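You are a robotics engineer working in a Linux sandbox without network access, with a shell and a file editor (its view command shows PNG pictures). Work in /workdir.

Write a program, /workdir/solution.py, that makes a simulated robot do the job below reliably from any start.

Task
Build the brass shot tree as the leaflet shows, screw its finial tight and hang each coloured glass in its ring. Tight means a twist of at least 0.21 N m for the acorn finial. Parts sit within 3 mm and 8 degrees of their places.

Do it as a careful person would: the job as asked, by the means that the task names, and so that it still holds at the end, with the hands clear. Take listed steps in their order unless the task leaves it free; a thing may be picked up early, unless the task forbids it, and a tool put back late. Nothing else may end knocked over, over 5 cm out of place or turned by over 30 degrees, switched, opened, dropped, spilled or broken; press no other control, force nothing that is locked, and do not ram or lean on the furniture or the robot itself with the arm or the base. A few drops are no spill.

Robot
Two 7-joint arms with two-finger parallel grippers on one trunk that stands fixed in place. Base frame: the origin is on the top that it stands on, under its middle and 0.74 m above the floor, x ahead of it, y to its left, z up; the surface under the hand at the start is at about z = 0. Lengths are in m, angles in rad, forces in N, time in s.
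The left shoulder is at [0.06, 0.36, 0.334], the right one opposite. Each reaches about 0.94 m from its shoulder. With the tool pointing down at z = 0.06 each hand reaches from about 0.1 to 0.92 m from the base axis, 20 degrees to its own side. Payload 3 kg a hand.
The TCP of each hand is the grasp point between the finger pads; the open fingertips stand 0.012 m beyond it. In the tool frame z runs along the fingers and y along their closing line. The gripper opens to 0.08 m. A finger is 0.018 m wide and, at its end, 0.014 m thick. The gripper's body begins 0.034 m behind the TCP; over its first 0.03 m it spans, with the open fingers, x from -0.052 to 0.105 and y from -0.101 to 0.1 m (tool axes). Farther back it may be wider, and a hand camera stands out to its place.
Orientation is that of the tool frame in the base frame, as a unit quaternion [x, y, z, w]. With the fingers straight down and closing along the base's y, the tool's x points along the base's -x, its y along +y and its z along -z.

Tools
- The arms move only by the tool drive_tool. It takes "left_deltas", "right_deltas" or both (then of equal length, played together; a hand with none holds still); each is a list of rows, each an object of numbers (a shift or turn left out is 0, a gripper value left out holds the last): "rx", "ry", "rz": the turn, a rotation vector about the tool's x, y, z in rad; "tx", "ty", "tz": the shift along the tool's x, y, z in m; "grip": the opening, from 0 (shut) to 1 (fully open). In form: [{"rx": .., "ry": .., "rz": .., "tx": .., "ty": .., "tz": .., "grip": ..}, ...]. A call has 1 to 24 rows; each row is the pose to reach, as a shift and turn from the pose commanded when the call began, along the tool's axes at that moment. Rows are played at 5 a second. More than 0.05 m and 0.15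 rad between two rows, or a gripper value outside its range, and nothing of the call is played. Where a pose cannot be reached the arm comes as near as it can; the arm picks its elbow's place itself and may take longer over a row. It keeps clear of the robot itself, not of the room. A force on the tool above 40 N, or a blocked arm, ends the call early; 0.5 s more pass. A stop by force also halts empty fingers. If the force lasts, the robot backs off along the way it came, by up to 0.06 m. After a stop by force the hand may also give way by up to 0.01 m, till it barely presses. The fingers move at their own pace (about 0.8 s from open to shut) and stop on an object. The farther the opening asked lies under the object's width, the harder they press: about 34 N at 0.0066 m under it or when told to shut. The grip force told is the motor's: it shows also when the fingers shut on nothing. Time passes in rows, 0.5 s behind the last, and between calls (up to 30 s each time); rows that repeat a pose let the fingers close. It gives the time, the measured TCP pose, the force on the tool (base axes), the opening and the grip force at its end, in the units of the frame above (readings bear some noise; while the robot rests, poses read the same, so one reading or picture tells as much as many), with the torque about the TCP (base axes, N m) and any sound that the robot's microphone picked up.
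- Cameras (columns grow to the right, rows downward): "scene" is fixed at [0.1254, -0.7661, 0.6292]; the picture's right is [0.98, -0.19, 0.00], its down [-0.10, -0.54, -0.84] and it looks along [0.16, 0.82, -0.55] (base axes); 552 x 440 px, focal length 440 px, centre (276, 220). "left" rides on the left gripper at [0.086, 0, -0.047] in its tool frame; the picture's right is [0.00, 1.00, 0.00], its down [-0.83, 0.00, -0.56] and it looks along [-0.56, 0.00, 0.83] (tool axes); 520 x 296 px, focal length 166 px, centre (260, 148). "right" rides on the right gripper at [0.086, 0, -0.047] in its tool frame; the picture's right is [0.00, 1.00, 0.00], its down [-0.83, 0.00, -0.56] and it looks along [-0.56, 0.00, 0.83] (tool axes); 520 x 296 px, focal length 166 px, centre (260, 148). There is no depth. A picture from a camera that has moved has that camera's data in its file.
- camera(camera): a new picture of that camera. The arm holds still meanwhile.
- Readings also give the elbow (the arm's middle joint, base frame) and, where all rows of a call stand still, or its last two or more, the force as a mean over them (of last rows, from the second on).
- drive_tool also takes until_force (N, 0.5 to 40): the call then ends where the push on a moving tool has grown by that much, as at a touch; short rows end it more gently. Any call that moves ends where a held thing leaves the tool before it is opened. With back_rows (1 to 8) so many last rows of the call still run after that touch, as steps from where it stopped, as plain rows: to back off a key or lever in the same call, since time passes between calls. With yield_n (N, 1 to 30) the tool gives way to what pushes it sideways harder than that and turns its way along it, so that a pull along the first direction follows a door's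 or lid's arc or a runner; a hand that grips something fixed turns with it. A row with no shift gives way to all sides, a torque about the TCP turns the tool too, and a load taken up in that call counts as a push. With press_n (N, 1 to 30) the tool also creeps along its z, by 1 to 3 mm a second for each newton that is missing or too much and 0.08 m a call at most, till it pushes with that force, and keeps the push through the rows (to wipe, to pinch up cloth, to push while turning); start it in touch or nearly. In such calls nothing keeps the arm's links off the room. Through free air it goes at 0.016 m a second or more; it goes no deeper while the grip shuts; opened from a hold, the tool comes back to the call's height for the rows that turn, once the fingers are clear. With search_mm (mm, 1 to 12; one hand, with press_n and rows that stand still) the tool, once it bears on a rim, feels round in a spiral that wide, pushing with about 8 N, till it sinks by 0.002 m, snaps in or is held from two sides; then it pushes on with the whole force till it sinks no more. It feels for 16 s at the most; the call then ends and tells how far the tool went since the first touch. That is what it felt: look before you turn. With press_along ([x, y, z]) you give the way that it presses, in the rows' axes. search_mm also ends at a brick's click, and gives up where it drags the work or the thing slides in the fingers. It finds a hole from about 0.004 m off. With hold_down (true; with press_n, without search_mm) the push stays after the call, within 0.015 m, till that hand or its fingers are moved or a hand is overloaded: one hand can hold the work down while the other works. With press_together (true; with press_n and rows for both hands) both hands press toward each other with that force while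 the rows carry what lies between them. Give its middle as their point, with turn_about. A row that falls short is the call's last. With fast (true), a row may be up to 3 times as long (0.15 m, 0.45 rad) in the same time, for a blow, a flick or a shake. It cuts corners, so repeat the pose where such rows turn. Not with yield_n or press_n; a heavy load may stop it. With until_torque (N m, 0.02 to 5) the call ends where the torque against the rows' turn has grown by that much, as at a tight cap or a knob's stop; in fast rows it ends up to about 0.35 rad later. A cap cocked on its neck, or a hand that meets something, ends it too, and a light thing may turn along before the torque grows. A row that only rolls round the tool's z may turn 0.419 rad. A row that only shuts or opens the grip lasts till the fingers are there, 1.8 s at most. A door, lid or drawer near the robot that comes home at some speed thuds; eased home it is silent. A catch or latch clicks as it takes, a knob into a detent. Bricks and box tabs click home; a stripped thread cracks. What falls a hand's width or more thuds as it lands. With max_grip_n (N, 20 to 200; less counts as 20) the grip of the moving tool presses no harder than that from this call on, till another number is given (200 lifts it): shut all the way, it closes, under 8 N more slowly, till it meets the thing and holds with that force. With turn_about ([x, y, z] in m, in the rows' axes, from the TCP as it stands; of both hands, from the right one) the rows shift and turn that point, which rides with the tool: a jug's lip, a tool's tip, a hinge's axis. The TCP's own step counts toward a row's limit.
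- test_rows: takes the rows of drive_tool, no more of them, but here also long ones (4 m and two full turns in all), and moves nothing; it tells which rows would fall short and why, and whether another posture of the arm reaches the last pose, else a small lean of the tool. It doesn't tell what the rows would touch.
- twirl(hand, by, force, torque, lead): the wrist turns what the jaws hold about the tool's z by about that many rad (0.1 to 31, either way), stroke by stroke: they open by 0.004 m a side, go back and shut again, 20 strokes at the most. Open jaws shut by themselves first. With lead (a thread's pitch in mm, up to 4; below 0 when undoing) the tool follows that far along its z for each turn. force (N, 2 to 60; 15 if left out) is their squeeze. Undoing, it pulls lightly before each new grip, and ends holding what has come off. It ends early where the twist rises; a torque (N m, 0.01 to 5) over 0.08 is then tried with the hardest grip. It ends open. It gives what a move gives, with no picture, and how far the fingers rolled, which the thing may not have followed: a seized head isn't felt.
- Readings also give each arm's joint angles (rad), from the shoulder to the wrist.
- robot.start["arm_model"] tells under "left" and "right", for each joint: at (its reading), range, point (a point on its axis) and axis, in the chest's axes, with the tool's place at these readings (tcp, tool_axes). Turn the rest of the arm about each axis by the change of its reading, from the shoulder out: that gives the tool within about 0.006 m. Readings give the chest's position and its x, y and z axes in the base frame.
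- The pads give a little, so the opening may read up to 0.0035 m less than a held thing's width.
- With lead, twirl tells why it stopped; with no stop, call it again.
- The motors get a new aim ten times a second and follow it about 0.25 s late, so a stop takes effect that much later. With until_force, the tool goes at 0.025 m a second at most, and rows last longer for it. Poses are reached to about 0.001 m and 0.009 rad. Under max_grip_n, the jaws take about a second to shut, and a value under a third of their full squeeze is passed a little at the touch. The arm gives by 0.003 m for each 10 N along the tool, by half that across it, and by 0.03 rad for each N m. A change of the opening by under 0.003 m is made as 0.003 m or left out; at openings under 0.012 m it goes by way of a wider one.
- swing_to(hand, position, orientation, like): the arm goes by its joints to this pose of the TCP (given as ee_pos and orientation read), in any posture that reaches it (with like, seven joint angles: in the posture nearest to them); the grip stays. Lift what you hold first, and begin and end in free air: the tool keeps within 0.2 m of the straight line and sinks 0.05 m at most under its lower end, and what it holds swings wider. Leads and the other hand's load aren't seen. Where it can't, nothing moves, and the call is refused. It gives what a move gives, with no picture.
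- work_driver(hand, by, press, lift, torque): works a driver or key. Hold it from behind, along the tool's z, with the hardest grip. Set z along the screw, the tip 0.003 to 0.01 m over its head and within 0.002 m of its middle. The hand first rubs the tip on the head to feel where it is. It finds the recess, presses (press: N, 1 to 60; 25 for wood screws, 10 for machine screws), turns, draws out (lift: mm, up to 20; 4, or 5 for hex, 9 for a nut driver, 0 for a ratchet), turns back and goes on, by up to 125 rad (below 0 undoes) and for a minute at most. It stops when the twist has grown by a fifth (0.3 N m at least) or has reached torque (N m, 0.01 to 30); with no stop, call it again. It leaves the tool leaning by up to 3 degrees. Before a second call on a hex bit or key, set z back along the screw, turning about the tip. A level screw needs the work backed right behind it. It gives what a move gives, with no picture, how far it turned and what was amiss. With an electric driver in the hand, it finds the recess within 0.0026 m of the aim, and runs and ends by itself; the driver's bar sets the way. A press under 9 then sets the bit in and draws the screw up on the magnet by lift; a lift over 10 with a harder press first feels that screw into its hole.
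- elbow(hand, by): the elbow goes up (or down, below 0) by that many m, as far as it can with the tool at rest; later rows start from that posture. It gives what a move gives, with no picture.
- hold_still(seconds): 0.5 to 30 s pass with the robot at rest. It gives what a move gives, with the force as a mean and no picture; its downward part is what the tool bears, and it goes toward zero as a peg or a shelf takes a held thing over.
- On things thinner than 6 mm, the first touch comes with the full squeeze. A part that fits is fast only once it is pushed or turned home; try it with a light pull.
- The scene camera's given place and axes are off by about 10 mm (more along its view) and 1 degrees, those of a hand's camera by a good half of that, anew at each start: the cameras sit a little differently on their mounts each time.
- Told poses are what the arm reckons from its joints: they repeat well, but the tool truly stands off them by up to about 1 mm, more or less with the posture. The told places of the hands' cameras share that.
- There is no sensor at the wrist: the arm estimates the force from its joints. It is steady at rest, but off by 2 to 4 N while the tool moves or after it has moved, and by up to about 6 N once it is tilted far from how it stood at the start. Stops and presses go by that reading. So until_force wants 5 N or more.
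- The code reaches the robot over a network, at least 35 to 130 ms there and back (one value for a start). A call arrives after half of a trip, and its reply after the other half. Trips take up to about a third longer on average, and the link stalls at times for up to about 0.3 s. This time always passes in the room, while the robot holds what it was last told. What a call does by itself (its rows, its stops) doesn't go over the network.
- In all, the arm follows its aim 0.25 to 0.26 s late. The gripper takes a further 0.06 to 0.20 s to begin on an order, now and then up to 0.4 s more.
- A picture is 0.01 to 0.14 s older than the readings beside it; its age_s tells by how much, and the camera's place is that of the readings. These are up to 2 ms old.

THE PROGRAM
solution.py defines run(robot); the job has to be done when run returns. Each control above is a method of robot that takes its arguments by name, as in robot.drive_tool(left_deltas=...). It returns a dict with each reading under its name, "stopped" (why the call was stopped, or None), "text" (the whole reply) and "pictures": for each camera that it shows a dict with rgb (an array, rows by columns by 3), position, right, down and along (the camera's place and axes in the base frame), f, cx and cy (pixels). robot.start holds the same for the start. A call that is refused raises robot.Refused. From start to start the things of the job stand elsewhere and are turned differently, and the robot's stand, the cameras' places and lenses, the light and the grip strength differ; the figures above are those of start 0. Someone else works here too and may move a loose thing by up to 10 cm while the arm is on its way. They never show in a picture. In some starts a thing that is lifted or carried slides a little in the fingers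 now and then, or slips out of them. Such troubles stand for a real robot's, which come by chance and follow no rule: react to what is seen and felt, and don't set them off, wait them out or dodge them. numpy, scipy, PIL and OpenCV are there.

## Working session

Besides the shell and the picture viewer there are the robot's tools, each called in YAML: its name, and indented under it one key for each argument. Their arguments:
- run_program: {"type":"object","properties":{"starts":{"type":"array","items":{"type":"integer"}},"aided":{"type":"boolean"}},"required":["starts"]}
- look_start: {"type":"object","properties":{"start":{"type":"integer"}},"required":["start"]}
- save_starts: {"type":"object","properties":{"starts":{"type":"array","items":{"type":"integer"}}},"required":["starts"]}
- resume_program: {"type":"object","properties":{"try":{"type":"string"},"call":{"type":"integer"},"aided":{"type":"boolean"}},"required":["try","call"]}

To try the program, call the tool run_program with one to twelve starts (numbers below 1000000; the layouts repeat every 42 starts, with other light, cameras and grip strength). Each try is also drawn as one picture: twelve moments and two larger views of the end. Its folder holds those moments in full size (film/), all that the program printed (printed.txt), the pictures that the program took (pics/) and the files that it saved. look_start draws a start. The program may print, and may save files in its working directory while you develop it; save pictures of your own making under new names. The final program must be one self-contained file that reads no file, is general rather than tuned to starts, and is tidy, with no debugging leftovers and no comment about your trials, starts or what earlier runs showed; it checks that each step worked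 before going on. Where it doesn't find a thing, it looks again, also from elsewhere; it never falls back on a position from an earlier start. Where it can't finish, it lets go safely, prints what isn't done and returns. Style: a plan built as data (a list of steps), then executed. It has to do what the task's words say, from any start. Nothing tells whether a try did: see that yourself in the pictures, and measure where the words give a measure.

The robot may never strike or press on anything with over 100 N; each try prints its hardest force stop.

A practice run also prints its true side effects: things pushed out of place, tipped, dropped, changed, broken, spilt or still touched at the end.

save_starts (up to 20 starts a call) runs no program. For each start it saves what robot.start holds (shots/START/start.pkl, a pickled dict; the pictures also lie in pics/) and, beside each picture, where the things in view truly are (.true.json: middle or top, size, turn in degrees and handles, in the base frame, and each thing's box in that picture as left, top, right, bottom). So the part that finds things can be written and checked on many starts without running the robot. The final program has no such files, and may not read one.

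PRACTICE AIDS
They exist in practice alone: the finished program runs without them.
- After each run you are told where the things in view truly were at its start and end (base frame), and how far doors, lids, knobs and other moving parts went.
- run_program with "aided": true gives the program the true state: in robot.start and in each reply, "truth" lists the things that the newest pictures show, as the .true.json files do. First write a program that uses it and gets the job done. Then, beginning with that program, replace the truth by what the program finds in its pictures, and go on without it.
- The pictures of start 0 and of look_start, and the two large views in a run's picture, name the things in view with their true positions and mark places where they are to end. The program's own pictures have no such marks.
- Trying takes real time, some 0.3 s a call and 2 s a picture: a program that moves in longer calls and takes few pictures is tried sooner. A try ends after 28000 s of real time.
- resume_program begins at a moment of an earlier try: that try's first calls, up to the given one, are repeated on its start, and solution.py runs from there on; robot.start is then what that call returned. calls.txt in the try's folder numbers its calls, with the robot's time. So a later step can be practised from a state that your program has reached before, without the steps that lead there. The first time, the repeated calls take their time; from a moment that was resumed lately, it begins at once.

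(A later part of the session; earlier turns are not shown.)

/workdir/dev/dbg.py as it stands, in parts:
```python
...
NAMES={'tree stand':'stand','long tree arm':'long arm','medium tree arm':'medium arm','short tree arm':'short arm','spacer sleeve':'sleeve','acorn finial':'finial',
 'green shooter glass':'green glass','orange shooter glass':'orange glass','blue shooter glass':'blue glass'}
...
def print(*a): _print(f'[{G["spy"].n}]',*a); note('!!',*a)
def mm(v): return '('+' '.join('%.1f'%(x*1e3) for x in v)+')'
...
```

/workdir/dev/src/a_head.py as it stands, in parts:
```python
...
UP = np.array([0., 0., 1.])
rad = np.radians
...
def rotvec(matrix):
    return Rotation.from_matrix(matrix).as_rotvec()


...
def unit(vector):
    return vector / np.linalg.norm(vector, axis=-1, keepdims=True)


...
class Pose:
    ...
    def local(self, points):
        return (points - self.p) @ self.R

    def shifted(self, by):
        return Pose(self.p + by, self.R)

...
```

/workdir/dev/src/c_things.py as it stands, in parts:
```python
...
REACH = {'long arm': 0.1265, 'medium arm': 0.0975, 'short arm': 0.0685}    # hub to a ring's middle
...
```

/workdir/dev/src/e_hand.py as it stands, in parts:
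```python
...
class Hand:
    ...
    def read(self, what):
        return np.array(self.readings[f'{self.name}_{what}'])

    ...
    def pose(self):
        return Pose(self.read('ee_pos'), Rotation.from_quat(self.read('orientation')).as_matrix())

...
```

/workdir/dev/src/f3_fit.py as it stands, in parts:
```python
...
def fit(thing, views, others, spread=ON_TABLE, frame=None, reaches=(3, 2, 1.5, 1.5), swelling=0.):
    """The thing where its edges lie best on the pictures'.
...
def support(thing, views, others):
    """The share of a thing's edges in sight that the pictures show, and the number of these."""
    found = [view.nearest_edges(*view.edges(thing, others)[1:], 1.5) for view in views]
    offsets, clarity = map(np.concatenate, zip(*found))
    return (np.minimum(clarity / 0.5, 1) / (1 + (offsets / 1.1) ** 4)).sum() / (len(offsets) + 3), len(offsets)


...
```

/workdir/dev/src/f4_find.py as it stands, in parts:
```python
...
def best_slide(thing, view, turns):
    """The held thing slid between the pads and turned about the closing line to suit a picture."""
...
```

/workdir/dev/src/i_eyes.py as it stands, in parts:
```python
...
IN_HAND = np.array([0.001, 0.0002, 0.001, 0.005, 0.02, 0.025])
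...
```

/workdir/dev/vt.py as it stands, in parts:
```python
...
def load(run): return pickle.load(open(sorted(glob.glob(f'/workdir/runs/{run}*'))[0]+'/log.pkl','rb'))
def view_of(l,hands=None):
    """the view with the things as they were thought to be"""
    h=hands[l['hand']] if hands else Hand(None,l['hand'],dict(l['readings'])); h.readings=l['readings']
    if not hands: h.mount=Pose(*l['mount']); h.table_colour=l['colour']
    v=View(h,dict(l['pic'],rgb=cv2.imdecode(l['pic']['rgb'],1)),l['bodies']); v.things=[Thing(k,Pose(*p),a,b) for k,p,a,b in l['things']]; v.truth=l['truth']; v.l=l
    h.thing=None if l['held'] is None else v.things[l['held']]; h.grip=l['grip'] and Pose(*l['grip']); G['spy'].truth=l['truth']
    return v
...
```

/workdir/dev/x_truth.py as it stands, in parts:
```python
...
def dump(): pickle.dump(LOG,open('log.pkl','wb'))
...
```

```bash
cd /workdir/dev && ls ../runs | tr '\n' ' '; ls ../runs/*/log.pkl | wc -l; cat > /tmp/slides.py <<'E'
exec(open('/workdir/dev/vt.py').read())
for f in sorted(glob.glob('/workdir/runs/*/log.pkl')):
    try: D=pickle.load(open(f,'rb'))
    except Exception as e: continue
    L=D['log'] if isinstance(D,dict) else D
    prev=None
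    for i,l in enumerate(L):
        if 'things' not in l or not l.get('truth'): continue
        h=l['hand']; r=l['readings']; tool=Pose(np.array(r[h+'_ee_pos']),Rotation.from_quat(r[h+'_orientation']).as_matrix())
        T=min(l['truth'],key=lambda t:np.linalg.norm(tool.p-t['centre'])); c=tool.local(np.array(T['centre']))
        if np.linalg.norm(c)>0.035 or 'stand' in T['name']: prev=None; continue
        held=l['held'] is not None
        if prev and held and prev[0]==T['name']:
            d=c-prev[1]
            if np.linalg.norm(d*[1,0,1])>0.0017: print(f[14:26],i,T['name'][:12],'first' if not prev[2] else 'later',mm(d),'g before',(prev[3].R.T@-UP).round(2),'after',(tool.R.T@-UP).round(2),'tilt',prev[4],T['tilt'])
        prev=(T['name'],c,held,tool,T['tilt'])
E
python /tmp/slides.py
```

```text
004_start3 005_start3 006_start3 007_start3 008_start3 009_start3 010_start3 011_start3 012_start3 013_start3 014_start3 015_start3 016_start3 017_start0 017_start11 017_start34 017_start7 018_start0 019_start0 020_start0 021_start0 022_start0 023_start0 024_start0 025_start0 026_start0 027_start0 028_start0 029_start0 030_start0 031_start0 032_start0 033_start0 033_start3 034_start10 034_start17 034_start3 034_start31 33
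030_start0/l 18 long tree ar later (-0.9 -0.2 4.4) g before [-0.18 -0.01  0.98] after [-0.18 -0.02  0.98] tilt 2 2
031_start0/l 26 medium tree  first (-1.0 -0.3 2.0) g before [-0. -0.  1.] after [ 0. -0.  1.] tilt 0 0
031_start0/l 41 short tree a first (-1.7 0.3 0.4) g before [-0.21  0.01  0.98] after [-0.21  0.    0.98] tilt 0 0
032_start0/l 24 acorn finial first (-3.9 1.4 3.4) g before [-0.41 -0.    0.91] after [-0.4  -0.    0.91] tilt 103 92
032_start0/l 31 long tree ar first (-0.7 -0.3 4.6) g before [-0.21  0.    0.98] after [-0.2   0.    0.98] tilt 0 0
032_start0/l 71 acorn finial later (7.7 -0.3 -13.8) g before [-0.31 -0.    0.95] after [-0.24  0.    0.97] tilt 107 45
033_start0/l 16 long tree ar first (0.8 -0.6 -2.2) g before [-0.2   0.    0.98] after [-0.21 -0.    0.98] tilt 0 0
033_start0/l 17 long tree ar later (-1.8 0.2 4.0) g before [-0.21 -0.    0.98] after [-0.17  0.    0.99] tilt 0 2
033_start0/l 41 green shoote first (2.8 -0.4 0.0) g before [0.21 0.   0.98] after [ 0.21 -0.    0.98] tilt 0 0
033_start0/l 45 acorn finial first (-1.8 1.7 -0.5) g before [ 0. -0.  1.] after [-0.  0.  1.] tilt 101 102
033_start0/l 57 green shoote first (1.7 0.9 -0.7) g before [ 0.4  -0.    0.92] after [ 0.42 -0.    0.91] tilt 0 0
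033_start0/l 88 blue shooter first (2.4 -0.5 0.3) g before [-0.   -0.01  1.  ] after [ 0.01 -0.    1.  ] tilt 0 0
034_start10/ 16 blue shooter first (-1.5 -0.2 -0.9) g before [-0.21 -0.    0.98] after [-0.21 -0.    0.98] tilt 0 0
034_start10/ 20 blue shooter first (1.7 0.8 0.3) g before [ 0.21 -0.    0.98] after [ 0.21 -0.    0.98] tilt 0 0
034_start10/ 36 long tree ar first (-0.1 -1.8 6.9) g before [ 0. -0.  1.] after [-0.01  0.    1.  ] tilt 0 0
034_start10/ 47 medium tree  first (-0.0 -1.6 2.9) g before [-0.21 -0.    0.98] after [-0.21 -0.    0.98] tilt 0 0
034_start10/ 57 blue shooter first (-0.9 -1.0 -1.9) g before [-0.2   0.    0.98] after [-0.21  0.    0.98] tilt 0 1
034_start10/ 61 short tree a first (-6.8 0.9 5.8) g before [-0.74  0.    0.67] after [-0.74 -0.    0.67] tilt 0 4
034_start10/ 71 blue shooter first (-1.4 1.1 1.2) g before [ 0. -0.  1.] after [-0.01 -0.    1.  ] tilt 0 0
034_start10/ 75 acorn finial first (-2.0 0.3 0.8) g before [-0.21  0.    0.98] after [ 1.  0. -0.] tilt 103 1
034_start10/ 83 acorn finial first (-1.5 -0.2 1.4) g before [-0.21 -0.    0.98] after [-0.21 -0.01  0.98] tilt 101 104
034_start10/ 103 acorn finial later (0.7 0.1 3.4) g before [0.98 0.   0.21] after [-0.45  0.01  0.89] tilt 1 108
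034_start17/ 36 long tree ar first (-3.9 1.3 3.9) g before [-0.  0.  1.] after [ 0. -0.  1.] tilt 0 0
034_start17/ 42 spacer sleev first (0.9 -0.4 2.6) g before [0. 0. 1.] after [0. 0. 1.] tilt 0 1
034_start17/ 48 medium tree  later (-1.1 -0.2 2.9) g before [-0.21 -0.    0.98] after [-0.19  0.01  0.98] tilt 1 1
034_start17/ 66 acorn finial first (4.2 -1.5 -0.6) g before [-0.21  0.    0.98] after [1. 0. 0.] tilt 103 0
034_start17/ 100 orange shoot first (2.9 1.6 1.7) g before [ 0.   -0.01  1.  ] after [ 0.01 -0.    1.  ] tilt 0 0
034_start3/l 24 long tree ar first (1.2 -0.1 5.8) g before [-0. -0.  1.] after [ 0. -0.  1.] tilt 0 0
034_start3/l 35 medium tree  first (0.0 -0.8 2.2) g before [-0.  0.  1.] after [0. 0. 1.] tilt 0 0
034_start3/l 66 green shoote later (-2.1 0.2 0.3) g before [0.01 0.01 1.  ] after [ 0.04 -0.    1.  ] tilt 0 7
034_start3/l 92 orange shoot first (1.1 -0.4 1.4) g before [-0.21 -0.    0.98] after [-0.21 -0.    0.98] tilt 0 1
034_start3/l 97 orange shoot first (2.0 0.0 0.2) g before [-0.  0.  1.] after [-0.  0.  1.] tilt 0 0
034_start3/l 132 blue shooter first (2.7 -0.4 0.8) g before [0. 0. 1.] after [1.   0.   0.08] tilt 79 7
034_start31/ 16 blue shooter first (0.3 2.4 -1.9) g before [-0.   -0.01  1.  ] after [-0.  0.  1.] tilt 0 0
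```

```bash
cd /workdir/dev && cat > /tmp/grips.py <<'E'
exec(open('/workdir/dev/vt.py').read())
out=[]
for f in sorted(glob.glob('/workdir/runs/03[0-4]*/log.pkl')):
    L=pickle.load(open(f,'rb'))['log']; first=None
    for i,l in enumerate(L):
        if l['held'] is None:
            if first and first[1]==l['hand']: first=None
            continue
        if not first or first[2]!=l['held']: first=(Pose(*l['grip']),l['hand'],l['held'])
        if not any(u[0]=='grip' for u in l['uses']) or not l['truth']: continue
        v=view_of(l); t=v.hand.thing; tool=v.tool
        if t.kind in REACH: continue
        T=[x for x in l['truth'] if NAMES.get(x['name'])==t.kind]
        if not T: continue
        T=min(T,key=lambda x:np.linalg.norm(tool.p-x['centre'])); c=tool.local(np.array(T['centre']))
        others=[o for o in v.things if o is not t and not o.lost]
        t0=replace(t,pose=tool@first[0]); m0=tool.local(t0.middle)
        if np.linalg.norm(c-m0)>0.012: continue
        t=replace(t,pose=tool@v.hand.grip)
        starts=[t0,best_slide(t,v,rad(np.arange(-8,9,4))),best_slide(t,v,rad(np.arange(-90,91,6)))]
        fits=[fit(s,[v],others,IN_HAND,tool,(4,3,2,1.5,1.5),0.0005) for s in starts]
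        out.append(dict(run=f[14:25],i=i,shape=t.shape,true=c-m0,m0=m0,g=tool.R.T@-UP,fit=[tool.local(x.middle)-m0 for x in fits],sup=[support(x,[v],others)[0] for x in fits],
             rot=[np.degrees(rotvec(tool.R.T@x.pose.R@first[0].R.T))[1] for x in fits],tilt=T['tilt'],ftilt=[np.degrees(np.arccos(x.pose.R[2,2].clip(-1,1))) for x in fits]))
pickle.dump(out,open('/tmp/grips.pkl','wb'))
E
OMP_NUM_THREADS=1 python /tmp/grips.py; cat > /tmp/g2.py <<'E'
import pickle,numpy as np
out=pickle.load(open('/tmp/grips.pkl','rb')); last=None
for shape in ('finial','sleeve','glass'):
  for o in out:
    if o['shape']!=shape: continue
    los=(o['m0']-[0.086,0,-0.047])*[1,0,1]; los/=np.linalg.norm(los); perp=np.array([los[2],0,-los[0]])
    f=lambda d:'%5.1f %4.1f'%(d@los*1e3,d@perp*1e3)
    key=(o['run'],shape,tuple(o['m0']))
    if key==last and np.argmax(np.array(o['sup'])-[0,.04,.12])==0 and shape!='finial': continue
    last=key
    print(o['run'],o['i'],shape[:3],'gx%4.1f'%o['g'][0],'T',f(o['true']),'|',*[f(d)+' r%.0f s%.2f|'%(r,s) for d,r,s in zip(o['fit'][:2],o['rot'],o['sup'])],'%.2f'%o['sup'][2])
E
python /tmp/g2.py
```

```text
032_start0/ 24 fin gx-0.4 T   6.0 -1.4 |   0.1 -1.1 r-1 s0.14|  -4.2  6.0 r-4 s0.22| 0.21
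032_start0/ 61 fin gx 0.2 T   3.2  1.4 |   0.3  0.9 r0 s0.61|   5.8  0.7 r-2 s0.40| 0.25
032_start0/ 70 fin gx-0.3 T   1.8  1.5 |   0.4  1.1 r2 s0.51|   2.7  1.4 r5 s0.66| 0.68
033_start0/ 45 fin gx-0.0 T   1.1 -0.2 |  -0.8 -0.0 r0 s0.55|   2.8 -0.3 r7 s0.53| 0.53
033_start0/ 49 fin gx 1.0 T   0.3  0.7 |   1.7  1.1 r-1 s0.68|   2.7  1.4 r-0 s0.69| 0.69
033_start0/ 50 fin gx 1.0 T   0.9  0.9 |   0.3  1.9 r1 s0.73|   3.7  1.6 r-0 s0.70| 0.70
033_start0/ 51 fin gx 1.0 T  -0.1  1.0 |  -0.2  1.1 r-0 s0.69|   0.4  1.0 r-0 s0.71| 0.71
034_start10 32 fin gx 0.4 T   0.6  0.8 |   1.0  0.8 r1 s0.67|   7.2  1.6 r-2 s0.53| 0.53
034_start10 67 fin gx-0.2 T   1.1 -0.8 |   0.8  0.3 r-0 s0.58|   5.0  0.8 r8 s0.34| 0.42
034_start10 75 fin gx 1.0 T   4.2 -0.6 |   2.4 -0.6 r1 s0.56|   7.7  0.6 r3 s0.65| 0.67
034_start10 76 fin gx-0.2 T   4.2 -1.0 |   1.2 -0.2 r0 s0.55|   4.4  0.1 r0 s0.73| 0.73
034_start10 83 fin gx-0.2 T   3.1  0.0 |   1.2  0.7 r1 s0.62|   3.3  1.2 r3 s0.76| 0.72
034_start10 87 fin gx 1.0 T   1.8  0.2 |   1.8  0.3 r-2 s0.63|   7.4  1.8 r-0 s0.64| 0.64
034_start10 88 fin gx 1.0 T   1.7 -0.2 |   1.1  0.4 r-0 s0.61|   5.0  0.7 r-2 s0.71| 0.71
034_start10 89 fin gx 1.0 T   0.8  0.4 |   1.0  0.4 r-1 s0.63|   3.4  0.4 r-3 s0.73| 0.73
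034_start10 90 fin gx 1.0 T   0.5 -0.7 |   0.5  0.1 r-2 s0.64|   3.6 -0.1 r-5 s0.76| 0.67
034_start10 91 fin gx 1.0 T   0.5 -0.2 |   0.8  0.2 r-2 s0.64|   3.9  0.3 r-4 s0.77| 0.77
034_start10 92 fin gx 1.0 T   0.6 -0.2 |   1.1 -0.0 r-2 s0.64|   2.8 -0.2 r-4 s0.76| 0.76
034_start10 93 fin gx 1.0 T   0.6  0.1 |   0.7  0.2 r-2 s0.60|   3.4  0.1 r-4 s0.75| 0.75
034_start10 94 fin gx 1.0 T   0.7 -0.5 |   1.0  0.2 r-2 s0.62|   3.9  0.2 r-4 s0.78| 0.78
034_start10 95 fin gx 1.0 T   0.7 -0.5 |   1.0  0.3 r-2 s0.61|   4.1  0.2 r-4 s0.74| 0.74
034_start10 96 fin gx 1.0 T  -0.0 -1.1 |   0.3  0.2 r-2 s0.59|   4.0 -0.1 r-7 s0.72| 0.69
034_start10 97 fin gx 1.0 T   0.4 -0.4 |   0.3  0.1 r-2 s0.62|   3.8  0.0 r-6 s0.73| 0.73
034_start10 98 fin gx-0.4 T   0.1 -1.3 |   0.3  0.4 r-2 s0.68|   1.1  0.3 r-6 s0.71| 0.71
034_start10 102 fin gx 1.0 T   1.9  0.5 |   1.4  0.3 r-2 s0.58|   6.4  1.0 r-3 s0.71| 0.70
034_start10 103 fin gx-0.4 T   2.7  3.9 |  -0.4  2.9 r2 s0.58|   4.5  5.0 r2 s0.76| 0.75
034_start10 107 fin gx 1.0 T   2.1  1.0 |   2.2  0.9 r-0 s0.63|   6.6  1.5 r-0 s0.75| 0.75
034_start10 108 fin gx-0.3 T   1.6  0.4 |   0.8  1.0 r1 s0.71|   3.4  1.3 r-0 s0.76| 0.76
034_start10 112 fin gx 1.0 T   1.1 -0.9 |   1.9 -0.7 r-0 s0.67|   5.9 -0.2 r-0 s0.75| 0.75
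034_start10 113 fin gx-0.3 T   1.2 -0.5 |   1.2  0.4 r0 s0.70|   4.2  0.8 r0 s0.77| 0.77
034_start17 62 fin gx 0.0 T   1.1 -0.2 |   1.5  0.6 r-1 s0.53|   3.2  0.7 r-4 s0.46| 0.46
034_start17 66 fin gx 1.0 T  -2.7  2.3 |   0.4  1.6 r3 s0.20|  -3.1  3.0 r-0 s0.66| 0.66
034_start17 67 fin gx 1.0 T  -2.6  2.8 |   0.2  0.9 r1 s0.08|  -1.9  3.5 r-0 s0.63| 0.63
034_start17 68 fin gx 1.0 T  -2.6  2.3 |   0.1  0.9 r0 s0.07|  -2.0  3.4 r-0 s0.63| 0.63
034_start3/ 20 fin gx 0.2 T   1.6  1.1 |   0.2  1.0 r-0 s0.74|   6.6  1.2 r-6 s0.48| 0.36
034_start3/ 50 fin gx 1.0 T   0.5  0.4 |   2.0  0.2 r0 s0.62|   4.9  0.3 r-2 s0.60| 0.57
034_start3/ 51 fin gx 1.0 T   0.6  0.3 |   0.4  0.5 r1 s0.62|   8.0 -0.1 r-3 s0.52| 0.48
034_start31 20 fin gx-0.7 T   0.6  0.5 |   0.9  0.9 r0 s0.67|   1.3  0.9 r-2 s0.72| 0.72
034_start31 54 fin gx 1.0 T   0.7  0.4 |   0.8  0.9 r-1 s0.64|   3.6  1.2 r-1 s0.69| 0.69
034_start31 55 fin gx 1.0 T   0.4  0.5 |   1.0  0.2 r-1 s0.65|   4.6  0.5 r-1 s0.69| 0.69
034_start31 56 fin gx 1.0 T   0.6 -0.2 |   0.9  0.4 r-0 s0.63|   1.8  0.5 r-1 s0.66| 0.66
031_start0/ 21 sle gx 0.0 T  -0.8  0.3 |  -0.1  0.1 r0 s0.74|  -0.1  0.1 r0 s0.74| 0.67
031_start0/ 22 sle gx-0.0 T  -0.1  0.2 |  -0.1  0.1 r0 s0.69|   0.4  0.0 r0 s0.70| 0.70
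031_start0/ 31 sle gx 0.2 T  -0.1  0.2 |  -0.2 -0.4 r1 s0.67|   1.7 -0.5 r4 s0.73| 0.82
031_start0/ 32 sle gx 0.2 T   0.2 -0.7 |   0.1 -0.8 r0 s0.70|   2.2 -0.8 r1 s0.84| 0.84
032_start0/ 37 sle gx 0.0 T  -0.5  1.1 |  -0.3  0.4 r0 s0.81|   2.2 -0.1 r4 s0.70| 0.81
032_start0/ 47 sle gx 0.4 T  -2.4  0.3 |   0.1  0.5 r1 s0.71|  -0.7  0.6 r1 s0.78| 0.78
032_start0/ 48 sle gx 0.4 T  -2.2  0.9 |  -0.5  0.6 r1 s0.73|  -0.2  0.6 r2 s0.74| 0.74
033_start0/ 21 sle gx 0.0 T   0.1 -0.7 |   0.4 -0.4 r0 s0.74|   3.4 -0.9 r4 s0.64| 0.71
033_start0/ 22 sle gx 0.0 T  -0.1 -0.1 |  -0.1 -0.4 r0 s0.76|   0.7 -0.5 r0 s0.75| 0.65
033_start0/ 31 sle gx 0.2 T  -1.2  0.4 |  -0.6  0.0 r1 s0.73|  -0.6  0.0 r1 s0.73| 0.73
033_start0/ 32 sle gx 0.2 T  -0.0  0.1 |  -0.2 -0.1 r1 s0.75|   0.5 -0.1 r1 s0.79| 0.79
034_start10 24 sle gx 0.0 T  -0.8  0.1 |  -0.7  0.4 r0 s0.83|   0.7  0.5 r1 s0.84| 0.84
034_start10 28 sle gx-0.4 T  -0.1 -0.1 |  -0.3  0.0 r-0 s0.86|  -0.3  0.0 r-0 s0.86| 0.86
034_start10 42 sle gx 0.0 T   0.4  0.3 |  -0.4  0.2 r-0 s0.86|  -0.4  0.2 r-0 s0.86| 0.86
034_start10 43 sle gx 0.0 T   0.8  0.3 |   0.1  0.4 r-0 s0.84|   1.1  0.4 r-0 s0.82| 0.82
034_start10 52 sle gx 0.0 T   0.4 -0.8 |   0.1 -0.7 r-0 s0.83|   3.7 -0.7 r3 s0.71| 0.83
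034_start10 53 sle gx 0.0 T   0.9 -1.0 |   0.2 -1.0 r-0 s0.82|   2.4 -0.9 r0 s0.82| 0.82
034_start17 42 sle gx 0.0 T   1.7  1.8 |  -0.8  1.2 r1 s0.70|  -3.9  1.6 r-3 s0.64| 0.90
034_start17 43 sle gx-0.0 T   1.7  2.5 |  -0.4  1.7 r1 s0.65|   3.3  2.8 r-1 s0.83| 0.83
034_start17 52 sle gx 0.2 T   1.7 -0.5 |   0.9 -0.0 r-0 s0.90|   1.9 -0.1 r-0 s0.91| 0.91
034_start17 53 sle gx 0.2 T   1.1 -0.3 |   1.0 -0.1 r-0 s0.92|   2.9 -0.2 r-0 s0.88| 0.88
034_start3/ 16 sle gx-0.9 T  -0.4  1.0 |   0.1  1.1 r-0 s0.84|  -2.3  1.2 r0 s0.85| 0.90
034_start3/ 30 sle gx 0.0 T   0.5 -0.0 |  -0.1 -0.0 r-0 s0.81|  -0.1 -0.0 r-0 s0.81| 0.81
034_start3/ 31 sle gx 0.0 T  -0.6 -0.3 |  -0.2 -0.6 r-0 s0.81|   0.3 -0.6 r-0 s0.79| 0.79
034_start3/ 40 sle gx-0.0 T  -0.5 -0.4 |   0.2 -0.0 r1 s0.77|   0.2 -0.0 r1 s0.77| 0.77
034_start3/ 41 sle gx 0.0 T  -0.3  0.6 |   0.0 -0.1 r0 s0.65|   0.2 -0.1 r1 s0.65| 0.65
034_start31 29 sle gx 0.4 T   0.7 -0.4 |   0.1  0.2 r1 s0.87|   0.1  0.2 r1 s0.87| 0.87
034_start31 30 sle gx 0.4 T   0.6 -0.1 |   0.3 -0.1 r1 s0.91|   0.7 -0.1 r2 s0.93| 0.93
034_start31 39 sle gx-0.9 T   0.3 -1.0 |   0.3 -0.8 r0 s0.68|   7.5  2.0 r1 s0.58| 0.58
034_start31 40 sle gx-0.9 T   0.3 -0.1 |   0.1  0.3 r0 s0.78|   4.1  0.6 r0 s0.53| 0.53
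032_start0/ 16 gla gx-0.0 T  -0.8  0.1 |  -0.3  0.7 r1 s0.66|   1.0  0.6 r-0 s0.71| 0.71
032_start0/ 20 gla gx 0.0 T   0.0 -0.3 |  -0.1  0.4 r1 s0.70|   3.6 -0.2 r-1 s0.60| 0.60
032_start0/ 57 gla gx-0.2 T   1.5 -1.5 |   1.1 -0.5 r1 s0.65|   2.2 -0.7 r1 s0.68| 0.68
033_start0/ 41 gla gx 0.2 T  -1.3  0.5 |  -0.1  1.0 r1 s0.78|   1.0  0.9 r1 s0.66| 0.66
033_start0/ 57 gla gx 0.4 T  -1.4  0.6 |  -0.2  0.1 r0 s0.71|  -1.8 -0.3 r-2 s0.65| 0.71
033_start0/ 58 gla gx 0.4 T  -1.6 -0.1 |  -0.3  0.6 r0 s0.62|   3.6  0.8 r4 s0.48| 0.41
033_start0/ 59 gla gx 0.4 T  -1.3  0.7 |   0.5 -0.3 r-1 s0.66|  -0.2 -0.7 r-3 s0.64| 0.49
033_start0/ 63 gla gx-0.2 T   0.3 -0.2 |   0.1 -0.1 r-0 s0.75|   0.5 -0.2 r-0 s0.77| 0.77
033_start0/ 64 gla gx-0.2 T   1.3 -0.5 |   0.9  0.2 r-0 s0.65|   2.6 -0.3 r2 s0.79| 0.79
033_start0/ 65 gla gx-0.2 T   0.9 -0.7 |   0.9 -0.3 r-0 s0.64|   3.1 -0.9 r1 s0.71| 0.71
033_start0/ 69 gla gx-0.2 T   0.7 -0.9 |   0.3 -0.7 r1 s0.67|   0.7 -0.7 r1 s0.68| 0.68
033_start0/ 73 gla gx-0.9 T   0.6  0.9 |   0.1 -0.1 r0 s0.79|   0.1 -0.1 r0 s0.79| 0.71
033_start0/ 74 gla gx-0.9 T   0.7  1.0 |   0.2 -0.1 r0 s0.91|   0.3  1.6 r4 s0.91| 0.85
033_start0/ 78 gla gx 0.0 T  -0.1 -0.1 |  -0.5  1.0 r1 s0.64|   0.6  0.8 r1 s0.69| 0.69
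033_start0/ 79 gla gx 0.0 T  -0.5  0.4 |  -0.1  1.0 r1 s0.64|   1.8  0.8 r1 s0.74| 0.74
033_start0/ 83 gla gx-0.2 T   1.0 -1.2 |   1.0 -0.8 r-1 s0.70|   1.4 -0.8 r-1 s0.69| 0.69
033_start0/ 84 gla gx-0.2 T   0.9 -0.9 |   1.1 -0.7 r-1 s0.77|   1.4 -0.8 r-1 s0.76| 0.76
033_start0/ 88 gla gx 0.0 T  -1.2 -0.2 |  -1.2  0.6 r-1 s0.66|   1.6  0.1 r-2 s0.69| 0.69
033_start0/ 89 gla gx-0.0 T  -0.6  0.6 |  -0.7  0.4 r1 s0.65|   3.1 -0.7 r-3 s0.71| 0.71
033_start0/ 90 gla gx-0.0 T  -0.5  0.6 |  -0.3  0.5 r-0 s0.69|   4.4 -0.3 r-3 s0.67| 0.67
033_start0/ 91 gla gx-0.0 T  -0.1  0.0 |  -0.4  0.5 r-1 s0.73|   0.4  0.1 r1 s0.73| 0.71
033_start0/ 92 gla gx-0.0 T  -0.8  0.4 |  -0.1  0.3 r1 s0.71|   3.6 -0.4 r-3 s0.72| 0.72
033_start0/ 93 gla gx-0.0 T  -0.7 -0.3 |  -0.4  0.5 r0 s0.67|   3.5 -0.2 r-3 s0.71| 0.71
033_start0/ 94 gla gx-0.0 T   0.1  0.4 |   0.2 -0.1 r1 s0.74|   1.1 -0.1 r2 s0.73| 0.68
033_start0/ 95 gla gx 0.0 T  -0.1  0.1 |  -0.6  0.3 r1 s0.73|   1.2  0.1 r-2 s0.74| 0.75
033_start0/ 96 gla gx 0.0 T  -0.6  0.1 |   0.5 -0.0 r0 s0.69|   1.3  0.2 r-2 s0.65| 0.70
033_start0/ 97 gla gx 0.0 T  -0.9  0.2 |  -0.1  0.3 r-1 s0.71|   1.3  0.2 r-2 s0.73| 0.71
034_start10 16 gla gx-0.2 T   0.8 -1.5 |   0.8  0.1 r-0 s0.80|   0.8  0.1 r-0 s0.80| 0.80
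034_start10 20 gla gx 0.2 T  -2.5  1.4 |  -0.3  0.8 r1 s0.71|  -1.0  0.9 r1 s0.72| 0.72
034_start10 57 gla gx-0.2 T   0.6 -1.5 |   0.6 -0.3 r-0 s0.68|   2.7 -0.5 r1 s0.69| 0.69
034_start10 71 gla gx-0.0 T   0.8 -0.5 |   0.4 -0.5 r-1 s0.71|   3.5 -1.4 r-0 s0.78| 0.78
034_start17 74 gla gx 0.2 T  -0.5  1.2 |   0.9  0.9 r-0 s0.73|   3.7  0.9 r-1 s0.56| 0.56
034_start17 75 gla gx 0.2 T  -0.9  0.7 |   0.1  0.7 r1 s0.60|   2.8  0.5 r0 s0.76| 0.76
034_start17 76 gla gx 0.2 T  -0.6  0.2 |  -0.5  0.4 r1 s0.55|   0.9  0.4 r1 s0.75| 0.75
034_start17 83 gla gx-0.4 T  -0.1  0.2 |   0.9  0.8 r-0 s0.76|   2.4  0.8 r0 s0.57| 0.57
034_start17 84 gla gx-0.4 T  -0.4 -0.9 |   0.5  0.7 r0 s0.84|   0.9  0.6 r0 s0.84| 0.84
034_start17 88 gla gx 0.2 T  -0.8 -0.0 |   0.4  0.6 r0 s0.70|   1.7  0.6 r-1 s0.63| 0.63
034_start17 89 gla gx 0.2 T  -1.2  0.2 |   1.0  0.3 r0 s0.69|   1.3  0.2 r0 s0.71| 0.71
034_start17 100 gla gx 0.0 T   0.6  0.7 |   1.1  1.0 r1 s0.74|   3.6  0.7 r-0 s0.67| 0.67
034_start17 101 gla gx 0.0 T  -0.7  0.7 |   0.9  0.5 r1 s0.74|   2.1  0.4 r1 s0.79| 0.79
034_start17 105 gla gx-0.0 T  -0.7 -0.5 |   0.1 -0.2 r-0 s0.61|   2.1 -0.6 r1 s0.69| 0.69
034_start17 106 gla gx 0.0 T  -0.1 -0.2 |   0.9 -0.0 r1 s0.68|   1.9 -0.1 r1 s0.73| 0.73
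034_start17 110 gla gx 0.0 T   0.7 -0.8 |   0.1 -0.2 r1 s0.71|   2.8 -0.4 r-1 s0.78| 0.78
034_start17 111 gla gx-0.0 T   0.2 -0.7 |   0.6 -0.1 r2 s0.74|   1.2 -0.1 r2 s0.78| 0.79
034_start17 112 gla gx 0.0 T   0.1 -0.2 |   0.6  0.1 r2 s0.79|   1.3  0.1 r2 s0.80| 0.80
034_start3/ 57 gla gx 0.0 T   0.3 -0.1 |  -0.6 -0.3 r1 s0.56|   4.1 -0.8 r-2 s0.65| 0.65
034_start3/ 58 gla gx-0.0 T  -0.3  0.1 |  -0.1 -0.0 r1 s0.58|   4.4 -0.4 r-2 s0.64| 0.64
034_start3/ 59 gla gx-0.0 T  -0.4 -0.7 |  -0.5  0.3 r1 s0.63|   1.4  0.0 r2 s0.58| 0.70
034_start3/ 60 gla gx 0.0 T  -0.6 -0.1 |  -0.4  0.6 r1 s0.63|   3.7 -1.0 r1 s0.60| 0.60
034_start3/ 61 gla gx 0.0 T  -0.1 -0.4 |  -0.3  0.5 r1 s0.65|   1.8  0.5 r1 s0.64| 0.64
034_start3/ 62 gla gx 0.0 T  -0.4  0.3 |  -0.5  0.5 r1 s0.60|   3.8 -0.6 r-1 s0.66| 0.66
034_start3/ 63 gla gx-0.0 T   0.2  0.2 |   0.0  0.4 r1 s0.63|   0.9  0.4 r2 s0.66| 0.61
034_start3/ 64 gla gx 0.0 T  -0.1  0.3 |  -0.0  0.3 r1 s0.59|   5.3 -1.3 r0 s0.67| 0.67
034_start3/ 65 gla gx 0.0 T  -0.4 -0.5 |  -0.0  0.3 r2 s0.68|  -0.5  0.4 r2 s0.68| 0.70
034_start3/ 66 gla gx 0.0 T   1.4 -1.6 |   0.1 -1.4 r-3 s0.49|   5.7 -2.4 r-7 s0.66| 0.63
034_start3/ 67 gla gx-0.1 T   0.8 -1.6 |   0.2  0.1 r-2 s0.46|   5.9 -2.2 r-6 s0.73| 0.73
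034_start3/ 68 gla gx-0.1 T   1.2 -2.1 |  -0.2  0.3 r-1 s0.37|   5.8 -2.4 r-6 s0.71| 0.71
034_start3/ 69 gla gx-0.1 T   1.5 -1.5 |   0.4 -1.1 r-3 s0.51|   6.6 -2.1 r-7 s0.71| 0.71
034_start3/ 70 gla gx-0.1 T   1.9 -2.1 |   0.6 -1.4 r-3 s0.55|   6.2 -2.3 r-8 s0.76| 0.76
034_start3/ 71 gla gx-0.1 T   1.5 -1.2 |   0.8 -1.1 r-3 s0.55|   6.6 -2.1 r-8 s0.74| 0.74
034_start3/ 72 gla gx-0.1 T   1.2 -2.2 |   0.8 -1.6 r-3 s0.57|   5.6 -2.5 r-8 s0.74| 0.74
034_start3/ 73 gla gx-0.1 T   1.6 -2.7 |  -0.5 -1.5 r-2 s0.50|   5.9 -2.6 r-8 s0.74| 0.74
034_start3/ 74 gla gx-0.1 T   1.7 -1.3 |   2.1 -1.7 r-4 s0.71|   3.5 -1.8 r-4 s0.73| 0.59
034_start3/ 75 gla gx-0.1 T   2.0 -1.4 |   0.9 -1.4 r-4 s0.48|   5.3 -2.1 r-8 s0.67| 0.69
034_start3/ 76 gla gx-0.1 T   1.5 -1.9 |   2.3 -2.1 r-4 s0.70|   3.7 -2.2 r-4 s0.71| 0.69
034_start3/ 77 gla gx-0.1 T   2.1 -2.0 |   2.1 -2.3 r-3 s0.61|   3.1 -2.4 r-4 s0.73| 0.73
034_start3/ 81 gla gx 0.0 T   0.6 -0.3 |   0.4  0.2 r0 s0.74|   1.9  0.2 r-1 s0.49| 0.49
034_start3/ 82 gla gx 0.0 T  -0.5 -0.4 |  -0.3  0.0 r0 s0.73|   0.5 -0.1 r0 s0.77| 0.77
034_start3/ 86 gla gx 0.0 T  -0.7  0.5 |  -0.2  0.9 r1 s0.71|   2.1  0.3 r-0 s0.74| 0.74
034_start3/ 87 gla gx 0.0 T  -1.0  0.4 |  -0.7  1.0 r1 s0.72|  -0.7  1.0 r1 s0.72| 0.72
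034_start3/ 88 gla gx 0.0 T  -1.0  0.6 |   0.7  1.0 r0 s0.78|   0.1  1.6 r0 s0.71| 0.71
034_start3/ 92 gla gx-0.2 T   0.5 -0.3 |   0.7 -0.2 r1 s0.68|   1.2 -0.3 r2 s0.71| 0.62
034_start3/ 93 gla gx-0.2 T   0.2 -0.6 |   0.4 -0.4 r1 s0.74|   2.2 -0.6 r2 s0.57| 0.57
034_start3/ 97 gla gx-0.0 T  -1.1  0.8 |   1.0  0.6 r2 s0.71|   1.2  0.8 r0 s0.65| 0.65
034_start3/ 98 gla gx 0.0 T  -1.0  0.9 |  -0.2  0.3 r1 s0.67|   1.0  0.1 r1 s0.68| 0.68
034_start3/ 102 gla gx-0.2 T   0.6 -1.1 |   0.4 -0.8 r1 s0.74|   0.8 -0.8 r1 s0.75| 0.75
034_start3/ 103 gla gx-0.2 T   0.9 -1.8 |   0.8 -0.6 r0 s0.65|   3.0 -1.1 r-0 s0.58| 0.64
034_start3/ 132 gla gx 1.0 T   0.3  0.2 |  -0.7 -0.2 r-2 s0.55|   2.1  0.9 r-8 s0.65| 0.52
034_start3/ 133 gla gx 1.0 T   0.3  0.3 |  -0.2 -0.7 r-2 s0.47|   2.6  0.5 r-9 s0.61| 0.56
034_start3/ 134 gla gx 1.0 T   0.4 -0.1 |  -1.2 -1.2 r-0 s0.48|   5.5 -4.3 r-1 s0.55| 0.46
034_start3/ 135 gla gx 1.0 T   0.1  0.2 |  -0.6 -0.5 r-1 s0.57|   7.6 -1.6 r-8 s0.48| 0.59
034_start31 16 gla gx-0.0 T   1.4 -1.2 |   1.4 -0.4 r-0 s0.67|   5.2 -0.9 r-1 s0.67| 0.67
034_start31 62 gla gx 0.2 T   0.0 -0.8 |   0.3 -0.1 r-1 s0.71|   2.0 -0.1 r-1 s0.60| 0.60
034_start31 63 gla gx 0.2 T  -0.1 -1.2 |  -0.1 -0.3 r1 s0.66|   2.5 -0.6 r0 s0.79| 0.79
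034_start31 64 gla gx 0.2 T   0.6 -0.5 |  -0.3 -0.2 r1 s0.68|   1.2 -0.2 r1 s0.80| 0.80
034_start31 68 gla gx 0.0 T   0.0 -0.4 |   0.1 -0.3 r1 s0.74|   4.7 -1.4 r-2 s0.77| 0.77
034_start31 69 gla gx 0.0 T   0.1 -0.0 |  -0.3  0.2 r-0 s0.67|   2.5 -0.1 r-0 s0.67| 0.67
034_start31 70 gla gx-0.0 T   0.3 -0.4 |  -0.2 -0.2 r1 s0.72|   2.2 -0.3 r-1 s0.70| 0.70
034_start31 74 gla gx 0.0 T  -0.1 -0.7 |  -0.2  0.1 r1 s0.65|   4.2 -0.8 r-1 s0.68| 0.68
034_start31 75 gla gx 0.0 T  -0.1 -0.1 |  -0.1 -0.2 r1 s0.73|   0.4 -0.3 r1 s0.75| 0.75
034_start31 76 gla gx 0.0 T   0.5 -0.7 |   0.2 -0.3 r1 s0.73|   0.2 -0.3 r1 s0.72| 0.72
034_start31 80 gla gx-0.2 T   1.2 -1.0 |   0.7 -0.6 r1 s0.72|   1.7 -0.7 r1 s0.76| 0.76
034_start31 81 gla gx-0.2 T   0.5 -1.7 |   0.6 -0.9 r1 s0.70|   3.3 -1.1 r2 s0.63| 0.63
034_start31 85 gla gx 0.0 T   0.3  0.1 |  -0.8 -0.2 r1 s0.62|   2.2 -0.5 r-1 s0.77| 0.77
034_start31 86 gla gx-0.0 T   0.5  0.4 |  -0.6  0.1 r2 s0.74|   2.2 -0.2 r-1 s0.80| 0.80
034_start31 87 gla gx-0.0 T   0.2 -0.6 |  -0.7 -0.4 r2 s0.69|   2.8 -0.8 r-1 s0.79| 0.79
034_start31 91 gla gx-0.0 T   0.2  0.7 |  -0.4  0.7 r-0 s0.72|   0.5  0.6 r-0 s0.73| 0.73
034_start31 92 gla gx-0.0 T  -0.7 -0.2 |  -0.1  0.4 r-0 s0.67|   2.8 -0.4 r-1 s0.77| 0.77
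034_start31 93 gla gx-0.0 T   0.1 -0.4 |  -0.1  0.7 r-0 s0.73|   2.3 -0.2 r-1 s0.74| 0.74
034_start31 94 gla gx-0.0 T  -0.1  0.6 |  -0.1  0.6 r-1 s0.76|   0.6  0.6 r-1 s0.69| 0.69
```

```bash
cd /workdir/dev && cat > /tmp/grips2.py <<'E'
exec(open('/workdir/dev/vt.py').read())
res={}
def back(t,t0,v,k):
    los=unit(t0.middle-v.camera.p); return replace(t,pose=t.pose.shifted(los*(los@(t0.middle-t.middle))*(1-k)))
for f in sorted(glob.glob('/workdir/runs/03[1-4]*/log.pkl')):
    L=pickle.load(open(f,'rb'))['log']; first=None; n=0
    for i,l in enumerate(L):
        if l['held'] is None:
            if first and first[1]==l['hand']: first=None
            continue
        if not first or first[2]!=l['held']: first=(Pose(*l['grip']),l['hand'],l['held']); n=0
        if not any(u[0]=='grip' for u in l['uses']) or not l['truth']: continue
        n+=1
        if n>4: continue
        v=view_of(l); t=v.hand.thing; tool=v.tool
        if t.kind in REACH: continue
        T=[x for x in l['truth'] if NAMES.get(x['name'])==t.kind]
        if not T: continue
        T=min(T,key=lambda x:np.linalg.norm(tool.p-x['centre'])); c=np.array(T['centre'])
        others=[o for o in v.things if o is not t and not o.lost]
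        t0=replace(t,pose=tool@first[0])
        if np.linalg.norm(c-t0.middle)>0.012: continue
        F=lambda s:fit(s,[v],others,IN_HAND,tool,(4,3,2,1.5,1.5),0.0005); S=lambda x:support(x,[v],others)[0]
        bs=best_slide(t0,v,rad(np.arange(-8,9,4))); f0=F(t0); f1=F(bs); V={'first':t0,'anch':f0}
        pick=lambda a,b,d:a if S(a)>S(b)-d else b
        V['now']=pick(f0,f1,0.04); V['now.15']=pick(f0,f1,0.15)
        V['post.33']=back(pick(f0,f1,0.04),t0,v,0.33); V['post.33 .1']=back(pick(f0,f1,0.1),t0,v,0.33)
        V['mix']=pick(f0,f1,0.08); V['mix']=V['mix'] if V['mix'] is f0 else back(f1,t0,v,0.4)
        for k in (0,0.4):
            g=F(back(bs,t0,v,k)); V[f'pre{k}']=pick(f0,g,0.04)
        los=unit(t0.middle-v.camera.p); perp=unit(np.cross(los,tool.R[:,1]))
        for k,x in V.items():
            tl=np.degrees(np.arccos(x.pose.R[2,2].clip(-1,1)))
            res.setdefault((t.shape,k),[]).append(((x.middle-c)@los*1e3,(x.middle-c)@perp*1e3,tl-T['tilt']))
for k in sorted(res):
    a=np.array(res[k]); print(k,len(a),'mean',a.mean(0).round(1),'rms',np.sqrt((a**2).mean(0)).round(2),'max',abs(a).max(0).round(1))
E
OMP_NUM_THREADS=1 python /tmp/grips2.py
```

```text
('finial', 'anch') 33 mean [-0.3 -0.1  0. ] rms [1.81 0.7  2.37] max [ 5.8  1.9 10.2]
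('finial', 'first') 33 mean [-1.2  0.4 -0.4] rms [2.15 1.23 2.49] max [6.  3.6 9.9]
('finial', 'mix') 33 mean [-0.2 -0.4  0.2] rms [1.5  0.62 2.35] max [ 5.8  1.1 10.2]
('finial', 'now') 33 mean [ 0.5 -0.6  0.1] rms [2.81 1.39 2.06] max [10.3  7.1  8. ]
('finial', 'now.15') 33 mean [-0.3 -0.4 -0. ] rms [1.47 0.6  2.29] max [ 5.8  1.1 10.2]
('finial', 'post.33') 33 mean [-0.6 -0.6  0.1] rms [1.75 1.39 2.06] max [7.4 7.1 8. ]
('finial', 'post.33 .1') 33 mean [-0.8 -0.4  0.1] rms [1.63 0.6  2.31] max [ 5.9  1.1 10.2]
('finial', 'pre0') 33 mean [-0.4 -0.4  0.1] rms [1.65 0.64 2.35] max [ 5.8  1.3 10.2]
('finial', 'pre0.4') 33 mean [ 0.2 -0.4 -0. ] rms [1.68 0.63 2.34] max [ 5.8  1.2 10.2]
('glass', 'anch') 77 mean [ 0.2 -0.3  0.3] rms [0.82 0.63 1.42] max [2.2 1.6 6.4]
('glass', 'first') 77 mean [ 0.1 -0.2  0. ] rms [0.76 0.74 1.42] max [2.4 1.8 6.8]
('glass', 'mix') 77 mean [ 0.5 -0.2  0.2] rms [0.94 0.76 0.98] max [2.2 4.  3.6]
('glass', 'now') 77 mean [ 1.  -0.2  0.2] rms [1.64 0.76 0.97] max [5.6 4.  3.6]
('glass', 'now.15') 77 mean [ 0.3 -0.2  0.3] rms [0.92 0.63 1.42] max [3.5 1.6 6.4]
('glass', 'post.33') 77 mean [ 0.4 -0.2  0.2] rms [0.85 0.76 0.97] max [2.3 4.  3.6]
('glass', 'post.33 .1') 77 mean [ 0.2 -0.2  0.4] rms [0.79 0.63 1.3 ] max [2.3 1.6 6.4]
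('glass', 'pre0') 77 mean [ 0.2 -0.2  0.4] rms [0.82 0.62 1.47] max [2.2 1.6 6.4]
('glass', 'pre0.4') 77 mean [ 0.5 -0.2  0.3] rms [1.   0.62 1.17] max [2.7 1.6 6.4]
('sleeve', 'anch') 31 mean [-0.   0.1  0. ] rms [0.91 0.35 0.71] max [2.5 0.8 1.8]
('sleeve', 'first') 31 mean [-0.   0.1 -0.1] rms [0.96 0.76 0.46] max [2.4 2.5 0.9]
('sleeve', 'mix') 31 mean [0. 0. 0.] rms [0.83 0.33 0.65] max [2.5 0.8 1.8]
('sleeve', 'now') 31 mean [0.2 0.  0.2] rms [0.98 0.34 1.12] max [2.5 0.8 4.3]
('sleeve', 'now.15') 31 mean [0.1 0.  0. ] rms [0.88 0.33 0.65] max [2.5 0.8 1.8]
('sleeve', 'post.33') 31 mean [0.1 0.  0.2] rms [0.87 0.34 1.12] max [2.2 0.8 4.3]
('sleeve', 'post.33 .1') 31 mean [0. 0. 0.] rms [0.88 0.33 0.65] max [2.5 0.8 1.8]
('sleeve', 'pre0') 31 mean [0. 0. 0.] rms [0.84 0.33 0.66] max [2.5 0.8 1.8]
('sleeve', 'pre0.4') 31 mean [0. 0. 0.] rms [0.8  0.33 0.66] max [2.5 0.8 1.8]
```

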